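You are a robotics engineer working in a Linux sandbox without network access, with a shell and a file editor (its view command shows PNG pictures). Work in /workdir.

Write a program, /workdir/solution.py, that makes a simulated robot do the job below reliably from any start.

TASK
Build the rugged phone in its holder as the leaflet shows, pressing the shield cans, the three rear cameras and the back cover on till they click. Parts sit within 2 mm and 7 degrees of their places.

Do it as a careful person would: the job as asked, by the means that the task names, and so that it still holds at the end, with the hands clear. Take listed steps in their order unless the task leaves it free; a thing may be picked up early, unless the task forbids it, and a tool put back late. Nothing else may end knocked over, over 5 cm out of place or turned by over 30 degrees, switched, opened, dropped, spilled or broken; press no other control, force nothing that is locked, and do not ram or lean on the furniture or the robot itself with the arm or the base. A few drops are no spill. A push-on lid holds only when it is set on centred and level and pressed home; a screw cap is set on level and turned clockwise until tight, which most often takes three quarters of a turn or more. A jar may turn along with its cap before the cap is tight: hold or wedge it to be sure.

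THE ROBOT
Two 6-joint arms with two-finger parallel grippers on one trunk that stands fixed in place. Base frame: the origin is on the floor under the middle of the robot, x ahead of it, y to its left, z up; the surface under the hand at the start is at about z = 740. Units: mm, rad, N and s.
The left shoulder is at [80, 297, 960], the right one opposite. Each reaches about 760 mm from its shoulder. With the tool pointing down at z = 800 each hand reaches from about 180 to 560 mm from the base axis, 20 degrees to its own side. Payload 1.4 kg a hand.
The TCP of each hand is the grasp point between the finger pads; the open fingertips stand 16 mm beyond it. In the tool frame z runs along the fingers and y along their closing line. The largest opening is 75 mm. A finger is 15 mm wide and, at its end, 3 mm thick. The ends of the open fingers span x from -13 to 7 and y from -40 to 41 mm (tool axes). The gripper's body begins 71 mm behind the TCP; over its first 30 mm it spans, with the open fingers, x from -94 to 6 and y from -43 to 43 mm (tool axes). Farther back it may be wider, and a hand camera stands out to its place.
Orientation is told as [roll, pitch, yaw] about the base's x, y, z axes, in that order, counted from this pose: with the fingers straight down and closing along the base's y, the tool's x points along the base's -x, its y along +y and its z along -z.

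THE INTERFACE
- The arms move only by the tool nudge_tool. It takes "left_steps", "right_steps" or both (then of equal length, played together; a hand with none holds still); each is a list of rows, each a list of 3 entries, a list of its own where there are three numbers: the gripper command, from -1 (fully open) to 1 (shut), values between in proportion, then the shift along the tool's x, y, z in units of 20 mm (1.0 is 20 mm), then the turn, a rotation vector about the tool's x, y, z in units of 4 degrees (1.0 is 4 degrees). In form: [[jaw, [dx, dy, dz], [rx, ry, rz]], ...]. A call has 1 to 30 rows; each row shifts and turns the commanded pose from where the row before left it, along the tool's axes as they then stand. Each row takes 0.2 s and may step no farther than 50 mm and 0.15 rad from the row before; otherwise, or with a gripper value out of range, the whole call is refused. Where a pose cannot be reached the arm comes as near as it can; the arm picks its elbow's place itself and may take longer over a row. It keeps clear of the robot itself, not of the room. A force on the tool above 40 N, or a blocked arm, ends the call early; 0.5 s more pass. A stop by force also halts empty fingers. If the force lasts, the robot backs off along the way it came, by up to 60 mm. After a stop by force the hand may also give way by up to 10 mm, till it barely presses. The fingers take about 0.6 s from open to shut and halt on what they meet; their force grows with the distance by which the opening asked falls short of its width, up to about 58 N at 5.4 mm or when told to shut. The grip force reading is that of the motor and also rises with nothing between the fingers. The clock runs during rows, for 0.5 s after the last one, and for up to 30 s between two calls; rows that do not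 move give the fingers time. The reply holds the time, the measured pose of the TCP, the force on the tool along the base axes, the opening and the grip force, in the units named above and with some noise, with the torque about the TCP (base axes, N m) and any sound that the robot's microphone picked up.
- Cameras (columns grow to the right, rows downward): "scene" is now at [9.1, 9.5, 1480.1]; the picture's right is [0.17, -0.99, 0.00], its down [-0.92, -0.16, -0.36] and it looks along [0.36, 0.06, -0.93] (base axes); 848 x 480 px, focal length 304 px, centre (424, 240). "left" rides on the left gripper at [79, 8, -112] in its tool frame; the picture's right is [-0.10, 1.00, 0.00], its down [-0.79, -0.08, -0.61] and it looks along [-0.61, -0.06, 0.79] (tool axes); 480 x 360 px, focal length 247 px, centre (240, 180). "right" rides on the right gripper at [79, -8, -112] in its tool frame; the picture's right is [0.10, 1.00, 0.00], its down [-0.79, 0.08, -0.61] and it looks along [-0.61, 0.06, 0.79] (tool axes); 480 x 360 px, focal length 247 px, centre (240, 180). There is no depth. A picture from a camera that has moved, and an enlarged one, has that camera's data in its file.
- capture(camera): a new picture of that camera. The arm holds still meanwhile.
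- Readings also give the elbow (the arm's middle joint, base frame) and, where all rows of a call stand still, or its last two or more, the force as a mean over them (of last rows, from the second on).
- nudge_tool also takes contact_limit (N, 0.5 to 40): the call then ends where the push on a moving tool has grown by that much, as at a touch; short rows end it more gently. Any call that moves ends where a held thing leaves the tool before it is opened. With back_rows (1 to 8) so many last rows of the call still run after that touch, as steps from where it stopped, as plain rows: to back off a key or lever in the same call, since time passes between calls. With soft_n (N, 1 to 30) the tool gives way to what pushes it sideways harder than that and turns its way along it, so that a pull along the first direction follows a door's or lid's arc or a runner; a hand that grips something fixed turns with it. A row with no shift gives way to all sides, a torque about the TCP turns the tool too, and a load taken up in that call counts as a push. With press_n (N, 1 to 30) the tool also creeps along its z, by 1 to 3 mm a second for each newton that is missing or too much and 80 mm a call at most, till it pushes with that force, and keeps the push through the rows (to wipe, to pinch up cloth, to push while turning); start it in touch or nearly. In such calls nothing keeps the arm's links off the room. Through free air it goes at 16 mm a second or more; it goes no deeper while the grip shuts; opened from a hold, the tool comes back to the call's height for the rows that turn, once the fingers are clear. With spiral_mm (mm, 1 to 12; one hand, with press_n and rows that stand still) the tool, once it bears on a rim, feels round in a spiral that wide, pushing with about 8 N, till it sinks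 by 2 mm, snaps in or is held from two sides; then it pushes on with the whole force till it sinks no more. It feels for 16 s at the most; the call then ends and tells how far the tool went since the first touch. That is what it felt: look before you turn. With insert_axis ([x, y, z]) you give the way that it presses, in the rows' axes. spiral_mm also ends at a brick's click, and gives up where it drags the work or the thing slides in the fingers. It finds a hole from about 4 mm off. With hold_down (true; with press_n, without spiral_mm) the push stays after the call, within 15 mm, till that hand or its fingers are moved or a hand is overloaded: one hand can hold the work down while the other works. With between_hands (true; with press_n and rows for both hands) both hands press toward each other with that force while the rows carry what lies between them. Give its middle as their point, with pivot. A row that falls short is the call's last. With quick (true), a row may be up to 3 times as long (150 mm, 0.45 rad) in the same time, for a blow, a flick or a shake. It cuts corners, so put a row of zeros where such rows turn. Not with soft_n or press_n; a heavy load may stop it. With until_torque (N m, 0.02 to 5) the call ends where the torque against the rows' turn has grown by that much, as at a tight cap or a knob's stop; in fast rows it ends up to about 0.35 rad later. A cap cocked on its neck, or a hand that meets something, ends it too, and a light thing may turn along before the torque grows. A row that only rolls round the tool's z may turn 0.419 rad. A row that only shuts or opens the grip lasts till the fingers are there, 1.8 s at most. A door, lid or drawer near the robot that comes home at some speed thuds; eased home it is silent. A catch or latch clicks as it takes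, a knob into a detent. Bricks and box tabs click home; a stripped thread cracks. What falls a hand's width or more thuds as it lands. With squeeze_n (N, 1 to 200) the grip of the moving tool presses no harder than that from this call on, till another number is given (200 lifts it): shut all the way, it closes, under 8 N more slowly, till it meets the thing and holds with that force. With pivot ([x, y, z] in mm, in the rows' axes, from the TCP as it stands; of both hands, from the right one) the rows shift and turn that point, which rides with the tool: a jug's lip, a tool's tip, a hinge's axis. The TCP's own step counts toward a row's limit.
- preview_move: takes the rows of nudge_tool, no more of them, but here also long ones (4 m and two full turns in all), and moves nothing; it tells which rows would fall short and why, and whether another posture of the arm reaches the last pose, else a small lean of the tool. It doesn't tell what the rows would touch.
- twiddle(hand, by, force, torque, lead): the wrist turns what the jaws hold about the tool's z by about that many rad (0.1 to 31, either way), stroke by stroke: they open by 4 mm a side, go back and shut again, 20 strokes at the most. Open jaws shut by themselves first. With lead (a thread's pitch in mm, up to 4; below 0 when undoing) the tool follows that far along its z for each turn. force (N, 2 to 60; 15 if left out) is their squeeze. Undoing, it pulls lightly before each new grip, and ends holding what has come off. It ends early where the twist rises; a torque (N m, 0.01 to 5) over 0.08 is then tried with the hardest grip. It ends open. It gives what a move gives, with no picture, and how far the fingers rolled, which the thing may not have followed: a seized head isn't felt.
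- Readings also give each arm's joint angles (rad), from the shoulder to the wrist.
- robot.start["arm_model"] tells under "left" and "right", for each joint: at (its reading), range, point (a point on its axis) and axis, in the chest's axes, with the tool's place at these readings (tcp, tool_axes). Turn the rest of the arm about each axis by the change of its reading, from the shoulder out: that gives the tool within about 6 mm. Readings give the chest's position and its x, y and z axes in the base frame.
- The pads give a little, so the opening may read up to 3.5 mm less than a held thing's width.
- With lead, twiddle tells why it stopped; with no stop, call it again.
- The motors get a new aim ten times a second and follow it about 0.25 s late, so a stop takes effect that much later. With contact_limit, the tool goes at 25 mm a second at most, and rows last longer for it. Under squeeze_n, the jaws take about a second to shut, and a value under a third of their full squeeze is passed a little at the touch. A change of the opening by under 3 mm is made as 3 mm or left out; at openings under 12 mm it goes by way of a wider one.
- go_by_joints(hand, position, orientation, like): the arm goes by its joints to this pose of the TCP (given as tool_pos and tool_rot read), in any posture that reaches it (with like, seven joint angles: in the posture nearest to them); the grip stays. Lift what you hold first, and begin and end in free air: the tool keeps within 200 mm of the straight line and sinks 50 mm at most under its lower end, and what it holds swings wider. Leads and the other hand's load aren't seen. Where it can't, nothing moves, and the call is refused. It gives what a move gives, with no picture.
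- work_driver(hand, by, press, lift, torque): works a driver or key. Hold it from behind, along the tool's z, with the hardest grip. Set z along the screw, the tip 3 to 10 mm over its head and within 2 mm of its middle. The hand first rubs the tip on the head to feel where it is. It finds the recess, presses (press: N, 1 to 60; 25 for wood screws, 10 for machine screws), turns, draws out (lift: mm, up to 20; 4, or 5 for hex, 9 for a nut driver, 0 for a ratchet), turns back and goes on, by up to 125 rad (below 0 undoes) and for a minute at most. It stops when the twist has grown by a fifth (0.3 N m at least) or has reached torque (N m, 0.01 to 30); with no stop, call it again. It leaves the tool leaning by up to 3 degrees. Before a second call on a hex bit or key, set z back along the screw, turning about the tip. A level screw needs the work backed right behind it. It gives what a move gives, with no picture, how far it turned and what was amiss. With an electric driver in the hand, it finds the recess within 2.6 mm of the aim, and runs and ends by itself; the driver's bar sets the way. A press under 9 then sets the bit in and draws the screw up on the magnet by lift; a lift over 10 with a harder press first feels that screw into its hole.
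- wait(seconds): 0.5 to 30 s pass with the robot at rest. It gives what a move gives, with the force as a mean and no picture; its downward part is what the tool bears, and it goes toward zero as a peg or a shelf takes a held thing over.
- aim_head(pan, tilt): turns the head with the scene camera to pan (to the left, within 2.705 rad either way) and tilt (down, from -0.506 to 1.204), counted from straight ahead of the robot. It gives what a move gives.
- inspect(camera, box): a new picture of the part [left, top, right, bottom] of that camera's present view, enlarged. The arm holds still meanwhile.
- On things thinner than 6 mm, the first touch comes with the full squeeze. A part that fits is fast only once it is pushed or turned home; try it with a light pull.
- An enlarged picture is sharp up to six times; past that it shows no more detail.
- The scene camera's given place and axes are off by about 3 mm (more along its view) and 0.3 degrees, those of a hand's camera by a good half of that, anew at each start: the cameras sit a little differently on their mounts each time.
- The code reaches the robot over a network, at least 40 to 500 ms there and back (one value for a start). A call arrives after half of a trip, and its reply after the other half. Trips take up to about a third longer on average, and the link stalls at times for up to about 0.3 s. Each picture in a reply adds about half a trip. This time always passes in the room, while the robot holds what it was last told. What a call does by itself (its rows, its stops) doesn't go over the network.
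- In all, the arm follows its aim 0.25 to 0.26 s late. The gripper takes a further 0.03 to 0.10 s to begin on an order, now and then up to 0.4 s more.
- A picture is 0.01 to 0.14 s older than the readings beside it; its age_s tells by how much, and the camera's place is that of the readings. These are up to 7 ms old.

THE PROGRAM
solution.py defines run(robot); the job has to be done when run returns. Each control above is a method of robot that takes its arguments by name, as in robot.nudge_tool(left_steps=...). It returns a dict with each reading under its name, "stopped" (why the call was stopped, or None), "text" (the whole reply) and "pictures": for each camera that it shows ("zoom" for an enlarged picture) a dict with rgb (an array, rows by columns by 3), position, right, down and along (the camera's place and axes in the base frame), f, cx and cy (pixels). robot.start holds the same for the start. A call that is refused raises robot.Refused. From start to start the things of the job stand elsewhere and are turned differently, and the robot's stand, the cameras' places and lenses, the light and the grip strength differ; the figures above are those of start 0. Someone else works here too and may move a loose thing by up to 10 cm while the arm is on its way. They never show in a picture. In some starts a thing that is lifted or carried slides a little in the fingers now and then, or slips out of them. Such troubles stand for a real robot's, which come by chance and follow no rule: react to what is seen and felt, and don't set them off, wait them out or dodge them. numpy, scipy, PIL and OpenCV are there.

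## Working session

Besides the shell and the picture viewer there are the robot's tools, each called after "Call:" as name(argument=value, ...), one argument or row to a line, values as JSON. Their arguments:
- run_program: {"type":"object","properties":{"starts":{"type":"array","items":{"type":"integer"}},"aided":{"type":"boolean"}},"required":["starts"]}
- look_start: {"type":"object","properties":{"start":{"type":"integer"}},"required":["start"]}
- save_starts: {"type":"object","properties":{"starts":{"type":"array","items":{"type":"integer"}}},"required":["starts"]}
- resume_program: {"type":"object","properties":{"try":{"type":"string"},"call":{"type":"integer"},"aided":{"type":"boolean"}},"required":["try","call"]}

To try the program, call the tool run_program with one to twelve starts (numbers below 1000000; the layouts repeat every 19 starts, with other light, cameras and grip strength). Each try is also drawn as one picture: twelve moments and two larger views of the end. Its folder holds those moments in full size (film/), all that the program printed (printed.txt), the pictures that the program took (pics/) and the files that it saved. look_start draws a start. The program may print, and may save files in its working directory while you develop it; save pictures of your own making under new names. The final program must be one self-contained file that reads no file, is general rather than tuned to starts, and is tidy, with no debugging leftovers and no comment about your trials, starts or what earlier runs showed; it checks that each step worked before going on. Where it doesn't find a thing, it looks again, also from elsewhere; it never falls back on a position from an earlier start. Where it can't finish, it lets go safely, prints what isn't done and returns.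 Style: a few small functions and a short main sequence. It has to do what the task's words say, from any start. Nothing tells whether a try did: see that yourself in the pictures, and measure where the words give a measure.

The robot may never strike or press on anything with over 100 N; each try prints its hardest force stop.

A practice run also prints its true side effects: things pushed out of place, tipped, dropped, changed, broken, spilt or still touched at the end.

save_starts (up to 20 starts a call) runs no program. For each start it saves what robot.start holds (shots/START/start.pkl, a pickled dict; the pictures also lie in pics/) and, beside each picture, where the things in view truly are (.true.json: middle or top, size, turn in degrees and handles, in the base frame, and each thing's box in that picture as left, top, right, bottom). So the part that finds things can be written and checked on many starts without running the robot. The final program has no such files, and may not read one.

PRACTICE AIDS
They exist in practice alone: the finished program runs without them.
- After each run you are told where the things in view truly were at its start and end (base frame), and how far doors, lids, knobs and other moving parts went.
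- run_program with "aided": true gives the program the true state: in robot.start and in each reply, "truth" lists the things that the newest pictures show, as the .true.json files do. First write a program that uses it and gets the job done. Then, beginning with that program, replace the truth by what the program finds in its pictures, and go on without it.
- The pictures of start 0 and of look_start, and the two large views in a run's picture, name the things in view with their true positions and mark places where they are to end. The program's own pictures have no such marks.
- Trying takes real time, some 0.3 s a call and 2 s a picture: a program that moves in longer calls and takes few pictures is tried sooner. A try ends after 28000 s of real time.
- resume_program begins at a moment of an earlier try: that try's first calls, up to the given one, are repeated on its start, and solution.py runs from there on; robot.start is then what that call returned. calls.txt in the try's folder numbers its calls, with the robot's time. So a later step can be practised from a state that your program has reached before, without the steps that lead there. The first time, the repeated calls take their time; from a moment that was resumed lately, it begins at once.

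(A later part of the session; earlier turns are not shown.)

```bash
cd /workdir && wc -l src/*.py && cat src/a_head.py src/b_model.py
```

```text
    6 src/a_head.py
  142 src/b_model.py
   44 src/c_geom.py
  303 src/d_vision.py
  304 src/e_arm.py
  145 src/f_plan.py
  304 src/g_job.py
 1248 total
from contextlib import suppress

import cv2
import numpy as np
from scipy.spatial.transform import Rotation


# ---------------------------------------------------------------- shapes
# Lengths are in mm. The "mat frame" has its origin on the mat under the phone's middle, x across the phone and
# y toward its camera end. A shape is a list of upright solids, turned as the part lies in the phone.

MAT, TABLE, PINK, NAVY = (85, 145, 200), (165, 160, 150), (230, 175, 185), (40, 50, 110)
WHITE, SILVER, STEEL, GREY = (232, 228, 212), (205, 203, 200), (120, 145, 170), (135, 135, 137)
DARK, CHARCOAL, BLACK, ORANGE, BROWN = (70, 70, 70), (60, 60, 60), (50, 50, 50), (228, 128, 48), (150, 75, 30)
PCB, GREEN, RED, BLUE, GOLD = (42, 72, 145), (35, 115, 55), (235, 95, 85), (65, 100, 195), (205, 165, 75)
FOAM, FLOOR, PCB_TOP, WALL, PIN_TOP = 7.85, 15.4, 1.45, 2.5, 26.5
SIDES = (-1, 1)


def box(x, y, sx, sy, z0, z1, top, side=None, corner=0.0):
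    """One solid: middle, half sizes, heights, corner radius, colour of its top and of its sides."""
    return [[x, y, sx / 2, sy / 2, z0, z1, corner, *top, *(side or np.multiply(top, 0.75))]]


def disc(x, y, d, z0, z1, top, side=None):
    return box(x, y, d, d, z0, z1, top, side, d / 2)


def label(x, y, sx, sy, z, colour, corner=0.0):
    return box(x, y, sx, sy, z - 0.3, z + 0.05, colour, colour, corner)


def dot(x, y, d, z, colour):
    return label(x, y, d, d, z, colour, d / 2)


def join(shapes):
    return sum(shapes, [])


def fence(x, y, sx, sy, z0, z1, thick, colour, side):
    """Four walls round an opening of sx by sy."""
    return join(box(x + s * (sx + thick) / 2, y, thick, sy + 2 * thick, z0, z1, colour, side)
                + box(x, y + s * (sy + thick) / 2, sx, thick, z0, z1, colour, side) for s in SIDES)


def pocket(x, y, sx, sy, floor=ORANGE, wall=BROWN):
    return label(x, y, sx + 0.5, sy + 0.5, FLOOR, floor) + fence(x, y, sx + 0.5, sy + 0.5, FLOOR, FLOOR + 1.5, 1.1, GREY, wall) \
        + fence(x, y, sx + 2.7, sy + 2.7, FLOOR, FLOOR + WALL, 0.4, GREY, GREY)


def socket(x, y, sx, sy):
    top = PCB_TOP + WALL
    return label(x, y, sx + 0.8, sy + 0.8, PCB_TOP, BLACK) + fence(x, y, sx + 0.8, sy + 0.8, PCB_TOP, top - 1.15, 0.9, SILVER, BLACK) \
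        + fence(x, y, sx + 2.6, sy + 2.6, top - 1.2, top, 0.35, SILVER, SILVER) + fence(x, y, sx + 3.3, sy + 3.3, PCB_TOP, top, 0.03, SILVER, PCB)


def lens(size, ring):
    return box(0, 0, size - 0.15, size - 0.15, 0, 5.7, SILVER, STEEL, 1) + label(0, 0, size - 1.45, size - 1.45, 6.45, BLACK) \
        + disc(0, 0, size - 2.3, 6.5, 8.35, ring) + dot(0, 0, size - 4.55, 8.35, BLACK) + dot(0, 0, size * 0.29, 8.4, NAVY)


def can(size, columns, colour, side):
    return box(0, 0, size - 0.2, 9.8, 0, 3.7, colour, side, 1) \
        + join(dot(4 * k - 2 * columns + 2, 2 * s, 0.95, 3.95, DARK) for k in range(columns) for s in SIDES)


def window(x0, x1, x, size):
    """The strip of the bracket's plate from x0 to x1, with a square window at x."""
    return join(box((a + b) / 2, 0, b - a, 35, 3.9, 5.5, CHARCOAL) for a, b in ((x0, x - size / 2), (x + size / 2, x1))) \
        + join(box(x, (a + b) / 2, size, b - a, 3.9, 5.5, CHARCOAL) for a, b in ((-17.5, 6.5 - size / 2), (6.5 + size / 2, 17.5)))


MAT_SHAPE = box(-62.2, 0, 328.6, 698.8, -8, 0, MAT, (150, 130, 90), 5)
MAT_MIDDLE = np.array([*MAT_SHAPE[0][:2], 0])
GRID_X, GRID_Y = np.arange(-197, 84, 20.0), np.arange(-330, 331, 20.0)
HOLDER = box(0, 0, 108, 198, 0, 11.55, WHITE, (170, 175, 170), 7) + join(
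    box(45.25 * a, 78.4 * b, 6.1, 30, 11.55, 14.8, WHITE) + box(26.8 * a, 90.3 * b, 30.9, 6.1, 11.55, 14.8, WHITE) for a in SIDES for b in SIDES)
FRAME = box(0, 0, 81.8, 171.9, 11.55, FLOOR, GREY, BLACK, 10) + join(
    box(38.1 * s, 0, 1.5, 151.5, FLOOR, FLOOR + WALL, GREY, DARK) + box(0, 83.1 * s, 61.5, 1.5, FLOOR, FLOOR + WALL, GREY, DARK) for s in SIDES) \
    + pocket(26, 74, 12, 12) + pocket(0, 74, 20, 12) + pocket(-26, 74, 15, 12) + pocket(26.25, -56.5, 17.5, 15) + pocket(-21, -56.5, 28, 15) \
    + pocket(32.6, 14, 5, 20) + pocket(-32.6, -34, 5, 20) + pocket(0, -10, 54, 70, DARK, BLACK) + dot(5, -56.5, 13.5, FLOOR + 1.45, ORANGE) \
    + join(disc(x, y, 2.9, FLOOR, 25.4, GOLD, (150, 105, 30)) for x, y in ((30, 36.5), (-32.5, 36.5), (32.5, -34), (-32.5, 14), (17, -72), (-12, -72)))
ANTENNA = box(0, 0, 4.95, 20, 0, 6.15, GREEN, corner=1) + join(label(0, 4.72 * k, 3.1, 3.1, 6.2, (240, 210, 110)) for k in (-1.5, -0.5, 0.5, 1.5))
SHAPES = {
    'main board': box(0, 0, 71.9, 35, 0, PCB_TOP, PCB, corner=2) + socket(22.5, 6.5, 12, 12) + socket(1, 6.5, 14, 14)
    + socket(-23, 6.5, 17, 17) + socket(14, -10.5, 17, 10) + socket(-16, -10.5, 24, 10),
    'headphone socket': box(0, 0, 14.95, 11.9, 0, 6.3, WHITE, corner=1) + label(0, 0, 5.4, 11.3, 6.35, BLACK),
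    'earpiece': box(0, 0, 19.75, 11.75, 0, 6.35, BLACK, corner=1) + label(0, 0, 16.1, 8.55, 6.4, (150, 150, 145), 2),
    'selfie camera': box(0, 0, 11.8, 11.8, 0, 5.3, BLACK, corner=1) + disc(0, 0, 8, 5.3, 6.9, BLACK) + dot(0, 0, 2.6, 6.9, NAVY),
    'long shield can': can(24, 5, SILVER, STEEL),
    'short shield can': can(17, 3, GOLD, (115, 115, 70)),
    'large camera': lens(17, BLACK),
    'medium camera': lens(14, BLUE),
    'small camera': lens(12, (200, 55, 45)),
    'camera bracket': window(-36, -10, -23, 18.6) + window(-10, 12, 1, 15.6) + window(12, 36, 22.5, 13.6),
    'loudspeaker': box(0, 0, 27.75, 14.7, 0, 6.8, BLACK, corner=1) + label(0, 0, 22.55, 10.6, 6.85, (150, 150, 145), 2.5),
    'vibration motor': disc(0, 0, 12.9, 0, 6, (170, 170, 165), STEEL) + dot(0, 0, 9.1, 6.55, BLUE),
    'sim reader': box(0, 0, 17.25, 14.65, 0, 5.8, SILVER, STEEL, 1) + label(0, 0, 14.75, 6.05, 5.9, (85, 80, 65)),
    'charge port board': box(0, 0, 46, 14, 0, PCB_TOP, PCB, corner=1) + box(0.1, -3.3, 8.6, 7.6, PCB_TOP, 4.35, (185, 180, 172), GREY, 1),
    'port guard': box(0, 0, 50, 14.1, 3.9, 5.45, WHITE, corner=1.5) + join(box(21.7 * s, 0, 1.5, 11.7, 0, 3.9, WHITE) for s in SIDES)
    + dot(17, 2.1, 3.9, 5.45, GREY) + dot(-12, 2.1, 3.9, 5.45, GREY),
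    'far antenna strip': ANTENNA,
    'near antenna strip': ANTENNA,
    'battery': box(0, 0, 53.9, 70.1, 0, 7, (215, 212, 212), (160, 170, 185), 2) + label(0, 30.45, 52.3, 7.65, 7, RED)
    + box(0, 36.6, 12, 3.8, 0.8, 4.3, (205, 125, 50)),
    'charging coil': box(0, 0, 72, 56, 0, 1.4, DARK, corner=2.5) + disc(0, 0, 41.6, 1.4, 4.4, (190, 120, 70), (110, 60, 30)) + dot(0, 0, 16.6, 4.4, DARK),
    'back cover': box(0, 0, 82, 172, 0, 14.5, (225, 115, 60), (160, 70, 30), 9) + box(0, 54.2, 68.4, 24, 14.5, 15.6, BLACK, corner=4)
    + box(0, -3, 25.5, 70, 14.5, 23.5, BLACK, corner=4),
}
# The kit's foam blocks: middle, size, and the turn in degrees of the part that belongs on each.
KIT = {
    'main board': (3, 160, 49.8, 21.8, 0), 'headphone socket': (43, 322, 12, 9, 0), 'earpiece': (43, 225, 9, 17, 90),
    'selfie camera': (43, 275, 9, 9, 0), 'long shield can': (-27, 225, 21, 7, 0), 'short shield can': (-27, 275, 7, 14, 90),
    'large camera': (-97, 225, 14, 14, 0), 'medium camera': (-97, 275, 11, 11, 0), 'small camera': (-97, 322, 9, 9, 0),
    'camera bracket': (-132, 160, 69.9, 30, 0), 'loudspeaker': (43, -255, 25, 12, 0), 'vibration motor': (43, -315, 10, 10, 0),
    'sim reader': (-22, -255, 12, 14.5, 90), 'charge port board': (-127, -255, 35.9, 9.9, 0), 'port guard': (-127, -315, 45.9, 10.8, 0),
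    'far antenna strip': (-12, -315, 4.9, 17, 0), 'near antenna strip': (-57, -315, 4.9, 17, 0),
    'battery': (13, -170, 39.9, 54, 0), 'charging coil': (-122, -170, 53.9, 40, 0),
}
BOARD = MAT_SHAPE + HOLDER + join(box(x, y, sx, sy, 0, FOAM, PINK, (185, 140, 160)) for x, y, sx, sy, _ in KIT.values())
# The parts in the leaflet's order: the place in the phone, the part that it is measured from, the width to grip
# across x and across y (0: not that way), and how far above its underside the fingers end.
PARTS = {
    'main board': ((0, 47.5, 17.5), None, (0, 35), -0.4),
    'headphone socket': ((-26, 74, FLOOR), None, (15, 12), 2.9),
    'earpiece': ((0, 74, FLOOR), None, (20, 12), 2.9),
    'selfie camera': ((26, 74, FLOOR), None, (12, 12), 3.0),
    'long shield can': ((-16, -10.5, PCB_TOP), 'main board', (24, 10), 1.5),
    'short shield can': ((14, -10.5, PCB_TOP), 'main board', (17, 10), 1.5),
    'large camera': ((-23, 6.5, PCB_TOP), 'main board', (17, 17), 2.6),
    'medium camera': ((1, 6.5, PCB_TOP), 'main board', (14, 14), 2.6),
    'small camera': ((22.5, 6.5, PCB_TOP), 'main board', (12, 12), 2.6),
    'camera bracket': ((0, 47.5, 17.4 + PCB_TOP), None, (0, 35), 2.2),
    'loudspeaker': ((-21, -56.5, FLOOR), None, (28, 15), 3.2),
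    'vibration motor': ((5, -56.5, FLOOR), None, (13, 13), 2.8),
    'sim reader': ((26.25, -56.5, FLOOR), None, (17.5, 15), 2.7),
    'charge port board': ((0, -74.1, 17.4), None, (46, 14), -0.6),
    'port guard': ((0, -74.1, 17.4 + PCB_TOP), None, (50, 14), 2.4),
    'far antenna strip': ((32.6, 14, FLOOR), None, (5, 20), 2.9),
    'near antenna strip': ((-32.6, -34, FLOOR), None, (5, 20), 2.9),
    'battery': ((0, -10, FLOOR), None, (54, 0), 2.8),
    'charging coil': ((0, -10, FLOOR + 7), None, (41.6, 41.6), 1.9),
    'back cover': ((0, 0, FLOOR), None, (25.5, 0), 16),
}
ROUND = ('vibration motor', 'charging coil')
ON_PINS = ('main board', 'camera bracket', 'charge port board', 'port guard', 'charging coil')
CLICKS = ('long shield can', 'short shield can', 'large camera', 'medium camera', 'small camera', 'back cover')
```

```bash
cd /workdir && cat src/c_geom.py src/d_vision.py
```

```text
# ---------------------------------------------------------------- poses

def pose(p=(0, 0, 0), rotation=np.eye(3)):
    T = np.eye(4)
    T[:3, :3], T[:3, 3] = rotation, p
    return T


def turn(axes, *degrees):
    return Rotation.from_euler(axes, degrees if len(degrees) > 1 else degrees[0], degrees=True).as_matrix()


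def flat(x, y, z, yaw=0.0):
    return pose((x, y, z), turn('z', yaw))


def inv(T):
    return pose(-T[:3, :3].T @ T[:3, 3], T[:3, :3].T)


def carry(T, points):
    return np.asarray(points, float) @ T[:3, :3].T + T[:3, 3]


def step_pose(step):
    return pose(step[:3], Rotation.from_rotvec(step[3:]).as_matrix())


def step_of(T):
    return np.r_[T[:3, 3], Rotation.from_matrix(T[:3, :3]).as_rotvec()]


def yaw_of(T):
    return np.degrees(np.arctan2(T[1, 0], T[0, 0]))


def lean_of(T):
    return np.degrees(np.arccos(np.clip(T[2, 2], -1, 1)))


def unit(v):
    return v / (np.linalg.norm(v, axis=-1, keepdims=True) + 1e-9)


# ---------------------------------------------------------------- seeing

FOCUS, FAR = 150, 3000


class View:
    """A picture with its camera's pose in the mat frame, and a mask of what the hand doesn't hide."""

    def __init__(self, picture, T, enlarged=False):
        self.rgb, self.f, self.T, self.enlarged = picture['rgb'].astype(np.float32), picture['f'], T, enlarged
        self.centre = np.array([picture['cx'], picture['cy']]) - 0.5
        self.free = np.ones(self.rgb.shape[:2], np.uint8)

    def pixels(self, points):
        p = carry(inv(self.T), points)
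        return self.centre + self.f * p[..., :2] / np.maximum(p[..., 2:], 1)

    def rays(self, uv):
        return unit(np.c_[(uv - self.centre) / self.f, np.ones(len(uv))]) @ self.T[:3, :3].T

    def shows(self, uv):
        size = np.array(self.free.shape[::-1])
        at = np.clip(uv, 0, size - 1).astype(int)
        return ((uv > 3) & (uv < size - 4)).all(1) & (self.free[at[:, 1], at[:, 0]] > 0)

    def sample(self, uv):
        return cv2.remap(self.rgb, uv.astype(np.float32), None, cv2.INTER_LINEAR, borderMode=cv2.BORDER_REPLICATE)


def camera_pose(picture):
    axes = np.column_stack([picture['right'], picture['down'], picture['along']])
    return pose(picture['position'], Rotation.from_matrix(axes).as_matrix())


def cast(things, eye, rays):
    """How far each ray goes among the things, given as (solids, pose), and the colour that it meets."""
    depth, colour = np.full(len(rays), 1e4), np.tile(np.array(TABLE, float), (len(rays), 1))
    for solids, T in things:
        solids, o, d = np.asarray(solids), carry(inv(T), eye), rays @ T[:3, :3] + 1e-9
        low = np.c_[solids[:, :2] - solids[:, 2:4], solids[:, 4]] - o
        high = np.c_[solids[:, :2] + solids[:, 2:4], solids[:, 5]] - o
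        middle, reach = (low + high) / 2, np.linalg.norm(high - low, axis=1) / 2
        r, s = np.nonzero((d @ middle.T) ** 2 > (middle ** 2).sum(1) - reach ** 2)
        a, b = low[s] / d[r], high[s] / d[r]
        enter, leave = np.minimum(a, b), np.maximum(a, b)
        k = solids[s, 6] >= solids[s, 2:4].max(1)
        dk, mk = d[r[k], :2], middle[s[k], :2]
        dd = (dk ** 2).sum(1)
        along = (dk * mk).sum(1) / dd
        half = along ** 2 - ((mk ** 2).sum(1) - solids[s[k], 2] ** 2) / dd
        half = np.sign(half) * np.sqrt(np.abs(half))
        enter[k, :2], leave[k, :2] = (along - half)[:, None], (along + half)[:, None]
        t = enter.max(1)
        hits = np.flatnonzero((t < leave.min(1)) & (t > 0) & (t < depth[r]))
        hits = hits[np.argsort(-t[hits])]
        depth[r[hits]] = t[hits]
        colour[r[hits]] = np.where((enter[hits, 2] >= t[hits])[:, None], solids[s[hits], 7:10], solids[s[hits], 10:13])
    return depth, colour


def rims(solids, eye, spacing):
    """Points and directions along the rims of the solids, and up the flanks of tall round ones."""
    out = []
    for index, (x, y, hx, hy, z0, z1, corner) in enumerate(np.asarray(solids)[:, :7]):
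        if corner >= max(hx, hy):
            a = np.linspace(0, 2 * np.pi, max(10, int(2 * np.pi * hx / spacing)), endpoint=False)
            n = np.c_[np.cos(a), np.sin(a)]
            xy = n * hx + (x, y)
            across = unit(np.array([y - eye[1], eye[0] - x]))
            out += [[[*((x, y) + s * hx * across), z, 0, 0, 1, index]] for s in (-1, 1) for z in np.arange(z0 + 2.5, z1 - 1, spacing)]
        else:
            xs, ys = ((np.arange(k) + 0.5) / k * 2 * h - h for h in (hx - corner, hy - corner)
                      for k in [int(2 * h / spacing + 0.5) or 1])
            xy = np.vstack([np.c_[0 * ys + s * hx, ys] for s in (-1, 1)] + [np.c_[xs, 0 * xs + s * hy] for s in (-1, 1)]) + (x, y)
            n = np.repeat([[-1, 0], [1, 0], [0, -1], [0, 1]], [len(ys)] * 2 + [len(xs)] * 2, 0)
        rows = np.c_[xy, np.full(len(xy), z1), -n[:, 1], n[:, 0], np.zeros(len(xy)), np.full(len(xy), index)]
        out.append(rows)
        if z1 - z0 > 0.5:
            out.append(rows[((eye[:2] - xy) * n).sum(1) > 0] - (0, 0, z1 - z0, 0, 0, 0, 0))
    return np.vstack(out)


class Edges:
    """The edge points of some things that a view should show, with the change of colour across each."""

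    def __init__(self, view, things, others=(), grid=False, gap=5):
        eye, rows = view.T[:3, 3], []
        for number, (solids, T) in enumerate(things):
            solids = np.asarray(solids)
            distance = max(np.linalg.norm(T[:3, 3] - eye) if solids[:, 2].max() < 100 else eye[2], 120)
            r = rims(solids, carry(inv(T), eye), gap * distance / view.f)
            rows.append(np.c_[carry(T, r[:, :3]), r[:, 3:6] @ T[:3, :3].T, r[:, 6], np.full(len(r), number)])
        if grid:
            rows.append([[x, y + 10, 0, 0, 1, 0, -1, -1] for x in GRID_X for y in GRID_Y[:-1]]
                        + [[x + 10, y, 0, 1, 0, 0, -2, -1] for x in GRID_X[:-1] for y in GRID_Y])
        rows = np.vstack(rows)
        rows = rows[view.shows(view.pixels(rows[:, :3]))]
        uv = view.pixels(rows[:, :3])
        tangent = view.pixels(rows[:, :3] + rows[:, 3:6]) - uv
        normal = unit(tangent)[:, ::-1] * (1, -1)
        depth, colour = cast([*things, *others], eye, view.rays(np.vstack([uv, uv + 1.5 * normal, uv - 1.5 * normal])))
        n, line = len(rows), rows[:, 6] < 0
        change = colour[n:2 * n] - colour[2 * n:]
        change[line] = 20
        keep = (depth[:n] > np.linalg.norm(rows[:, :3] - eye, axis=1) - 0.3) & (np.linalg.norm(change, axis=1) > 30)
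        self.view, self.points, self.normal, self.change, self.line = view, rows[keep, :3], normal[keep], change[keep], line[keep]
        self.rows, self.length = rows[keep], np.linalg.norm(tangent[keep], axis=1)

    def responses(self, reach):
        """How much the picture looks like each edge (0 to 1), at every half pixel across it."""
        uv, across = self.view.pixels(self.points), np.arange(-2 * reach - 4, 2 * reach + 5) / 2
        middle = uv[:, None] + self.normal[:, None] * across[:, None]
        along = self.normal[:, ::-1] * (1, -1) * np.where(self.line, 1.5 * self.length, 1)[:, None]
        profile = np.mean([self.view.sample(middle + k * along[:, None]) for k in (-2, -1, 0, 1, 2)], 0)
        profile = np.einsum('nkc,nc->nk', profile, unit(self.change))
        slope = (profile[:, 6:-2] - profile[:, 2:-6]) / (0.5 * np.linalg.norm(self.change, axis=1)[:, None])
        ridge = (profile[:, 4:-4] - np.maximum(profile[:, 8:], profile[:, :-8])) / 5
        value = np.maximum(np.where(self.line[:, None], ridge, slope), 0)
        return value / (value + 0.5)


def peaks(response, expected, width):
    """The likeliest place of each edge near where it is expected, in pixels, and its strength."""
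    reach = (response.shape[1] - 1) / 4
    across = np.arange(1, response.shape[1] - 1) / 2 - reach
    a, b, c = response[:, :-2], response[:, 1:-1], response[:, 2:]
    score = b * ((b >= a) & (b > c)) * np.exp(-0.5 * ((across - expected[:, None]) / width) ** 2)
    row, k = np.arange(len(b)), score.argmax(1)
    a, b, c = a[row, k], b[row, k], c[row, k]
    return across[k] + np.clip(0.25 * (c - a) / (2 * b - a - c + 1e-6), -0.3, 0.3), b * (score[row, k] > 0)


def slopes(edges, frame):
    """Pixels that each edge point moves across its edge for a small step, in the frame's axes, of what it is on."""
    view = edges.view
    p = carry(inv(view.T), edges.points)
    g = np.c_[edges.normal, -(edges.normal * p[:, :2]).sum(1) / p[:, 2]] * view.f / p[:, 2:]
    g = g @ view.T[:3, :3].T @ frame[:3, :3]
    return np.c_[g, np.cross(carry(inv(frame), edges.points), g)]


def fit(edge_sets, frame, spread, reach, centre=np.zeros(6)):
    """The small step that lays the edges on the pictures' own, given its expected size along and about the frame's axes.

    Also gives the share of the edges that is then found, and the step's covariance.
    """
    J = np.vstack([slopes(e, frame) for e in edge_sets])
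    prior = np.diag(1 / np.square(np.r_[spread[:3], np.radians(spread[3:])]))
    if len(J) < 8:
        return np.zeros(6), 0.0, np.linalg.inv(prior)
    response = np.vstack([e.responses(reach) for e in edge_sets if len(e.points)])
    step = np.zeros(6)
    for width in np.geomspace(reach / 1.5, 0.7, 9):
        found, strength = peaks(response, J @ step, 1.5 * width)
        weight = strength ** 2 / (1 + ((found - J @ step) / width) ** 2) ** 2 / (0.5 + width ** 2)
        H = J.T @ (J * weight[:, None]) + prior
        step = np.linalg.solve(H, J.T @ (weight * found) + prior @ centre)
    return step, np.mean((strength > 0.35) & (np.abs(found - J @ step) < 1.2)), np.linalg.inv(H)


def gradients(view, shrink):
    """The picture's colour slopes along columns and rows, smaller and with strong edges toned down."""
    small = cv2.GaussianBlur(cv2.resize(view.rgb, None, fx=1 / shrink, fy=1 / shrink, interpolation=cv2.INTER_AREA), (0, 0), 0.9)
    g = np.array([cv2.Sobel(small, -1, 1, 0), cv2.Sobel(small, -1, 0, 1)]) / 8
    free = cv2.resize(view.free, small.shape[1::-1], interpolation=cv2.INTER_NEAREST)
    return g * (free / (np.sqrt((g ** 2).sum((0, 3))) + 12))[..., None].astype(np.float32)


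def slide(edges, reach, shrink=2, slopes_seen=None):
    """The shift in the picture, up to reach pixels, at which the edges match best, and how well (0 to 1)."""
    g = gradients(edges.view, shrink) if slopes_seen is None else slopes_seen
    k = ~edges.line
    if k.sum() < 8:
        return np.zeros(2), 0.0
    at = np.rint((edges.view.pixels(edges.points[k]) + 0.5) / shrink - 0.5).astype(int)
    low, size, pad = at.min(0), np.ptp(at, axis=0) + 1, int(reach / shrink) + 1
    score = 0
    for axis in (0, 1):
        template = np.zeros((size[1], size[0], 3), np.float32)
        np.add.at(template, (at[:, 1] - low[1], at[:, 0] - low[0]), unit(edges.change[k]) * edges.normal[k, axis, None])
        padded = cv2.copyMakeBorder(g[axis], pad, pad, pad, pad, cv2.BORDER_CONSTANT)
        window = padded[low[1]:low[1] + size[1] + 2 * pad, low[0]:low[0] + size[0] + 2 * pad]
        score = score + cv2.matchTemplate(window, template, cv2.TM_CCORR)
    _, best, _, where = cv2.minMaxLoc(score)
    return (np.array(where) - pad) * float(shrink), best / k.sum()


def place_camera(views, things, others, reach, spread=(20, 20, 20, 5, 5, 5), rounds=(8, 4, 3)):
    """Corrects the pose that the views share, by the things of known place.

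    Gives the share of their edges that is found, and the covariance of the point in focus.
    """
    def move(T):
        for view in views:
            view.T = T

    first = views[0]
    if reach:
        shift, _ = slide(Edges(first, things, others), reach)
        move(first.T @ pose(rotation=Rotation.from_rotvec(np.array([shift[1], -shift[0], 0]) / first.f).as_matrix()))
    for width in rounds:
        frame = first.T @ pose((0, 0, FOCUS))
        step, share, cov = fit([Edges(v, things, others, grid=width < 5) for v in views], frame, spread, width)
        move(frame @ inv(step_pose(step)) @ pose((0, 0, -FOCUS)))
    return share, cov


def locate(solids, guess, views, others, spread, reach=0, axes=np.eye(4)):
    """The pose of a thing near a guess, and the share of its edges that is found there.

    spread: the expected error along and about the axes, which are fixed to the thing.
    reach: how many mm it may lie aside in the enlarged views.
    """
    frame = guess @ axes
    if reach:
        middle = carry(inv(axes), (0, 0, np.asarray(solids)[:, 5].mean()))
        rows, shifts = [np.diag(0.3 / np.array(spread[:3]))], [np.zeros(3)]
        for view in [view for view in views if view.enlarged]:
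            uv = view.pixels(carry(frame, middle + np.eye(4, 3)))
            rows.append((uv[:3] - uv[3]).T)
            shifts.append(slide(Edges(view, [(solids, guess)], others), reach * np.abs(rows[-1]).max())[0])
        frame = frame @ pose(np.linalg.lstsq(np.vstack(rows), np.concatenate(shifts))[0])
    start = frame
    for width in (14, 8, 4, 3)[reach < 7:]:
        edge_sets = [Edges(view, [(solids, frame @ inv(axes))], others) for view in views]
        step, share, _ = fit(edge_sets, frame, spread, width, step_of(inv(frame) @ start))
        frame = frame @ step_pose(step)
    return frame @ inv(axes), share


def tones(rgb):
    """Colours as numbers whose distance counts hue more than shade."""
    logs = np.log(rgb + 15)
    return logs - 0.7 * logs.mean(-1, keepdims=True)


def oddness(view, things, step):
    """At every so many pixels: how far the picture's colour is from what the things should show there, and that colour."""
    uv = np.moveaxis(np.indices(view.free.shape)[::-1, ::step, ::step], 0, 2)
    depth, colour = cast(things, view.T[:3, 3], view.rays(uv.reshape(-1, 2)))
    colour, free = colour.reshape(*uv.shape[:2], 3), view.free[::step, ::step] > 0
    gap = tones(cv2.blur(view.rgb, (3, 3))[::step, ::step]) - tones(colour)
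    known = free & (depth.reshape(free.shape) < FAR)
    light = np.median(gap[known if known.any() else free], 0)
    return np.linalg.norm(gap - light, axis=2) * free, colour


def evidence(solids, T, views, others):
    """Whether the colours of the views speak for a thing at a pose (up to 1) or against it (down to -1)."""
    sums = np.zeros(2)
    for view in views:
        (absent, plain), (present, painted) = (oddness(view, things, 5) for things in (others, [*others, (solids, T)]))
        sums += [odd[(plain != painted).any(2)].sum() for odd in (absent, present)]
    return (sums[0] - sums[1]) / (sums.sum() + 1e-9)


def from_above(middle, radius, scale):
    """An empty view of a square round a point from far above, with so many pixels to a mm."""
    size = 2 * int(radius * scale)
    return View({'rgb': np.zeros((size, size, 3)), 'f': FAR * scale, 'cx': size / 2, 'cy': size / 2},
                pose(np.add(middle, (0, 0, FAR)), turn('x', 180)))


def search(solids, view, known, middle, radius, scale, step):
    """The best match for a thing that lies level with a point and within a radius of it: its score and pose.

    What the known things explain is left out, and so is all that lies far off the mat. step: the degrees between the turns tried.
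    """
    top = np.add(middle, (0, 0, np.median(np.asarray(solids)[:, 5])))
    blank, seen = from_above(top, radius, scale), from_above(top, radius, scale)
    rays = seen.rays(np.indices(seen.free.shape)[::-1].reshape(2, -1).T)
    points = (seen.T[:3, 3] - rays * FAR / rays[:, 2:]).reshape(*seen.free.shape, 3)
    maps = view.pixels(points).astype(np.float32)
    seen.rgb, seen.free = view.sample(maps), cv2.remap(view.free, maps, None, cv2.INTER_NEAREST)
    if known:
        odd = np.clip(oddness(view, known, 2)[0] / 0.25 - 0.8, 0, 1).astype(np.float32)
        odd = cv2.dilate(cv2.erode(odd, np.ones((2, 2)), anchor=(0, 0)), np.ones((6, 6)))
        near = (np.abs(points - MAT_MIDDLE)[..., :2] < np.add(MAT_SHAPE[0][2:4], (45, 80))).all(2)
        seen.free = seen.free * near * cv2.remap(odd, maps / 2, None, cv2.INTER_LINEAR)
    slopes_seen, found = gradients(seen, 1), []
    for yaw in range(-180, 180, step):
        T = flat(*middle, yaw)
        shift, score = slide(Edges(blank, [(solids, T)], [(MAT_SHAPE, pose(middle))] * bool(known), gap=2), radius * scale, 1, slopes_seen)
        found.append((score, pose((shift[0] / scale, -shift[1] / scale, 0)) @ T))
    return max(found, key=lambda match: match[0])


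def fingertip(view):
    """The middle of the last 6 square mm of the finger that an enlarged view shows against the mat."""
    crop = np.s_[95:265, 150:330]
    blue, free = cv2.GaussianBlur(view.rgb[..., 2] - view.rgb[..., 0], (0, 0), 1.5)[crop], view.free[crop] > 0
    dark = blue < 0.5 * np.median(blue[free])
    labels = cv2.connectedComponents(dark.astype(np.uint8))[1]
    finger = labels == np.bincount(labels[dark & ~free], minlength=2).argmax()
    top = finger.any(1).argmax()
    column = int(np.flatnonzero(finger[top]).mean())
    window = np.zeros_like(finger)
    window[max(top - 15, 0):top + 45, max(column - 45, 0):column + 45] = True
    near = cv2.dilate(finger.astype(np.uint8), np.ones((9, 9))) > 0
    finger = window & near & (blue < (np.median(blue[window & ~near]) + np.median(blue[window & finger])) / 2)
    counts = finger.sum(1)
    weight = finger * np.clip((6 * (view.f / FOCUS) ** 2 - np.cumsum(counts) + counts) / np.maximum(counts, 1), 0, 1)[:, None]
    return (np.indices(finger.shape)[::-1] * weight).sum((1, 2)) / (weight.sum() + 1e-9) + (crop[1].start, crop[0].start)
```

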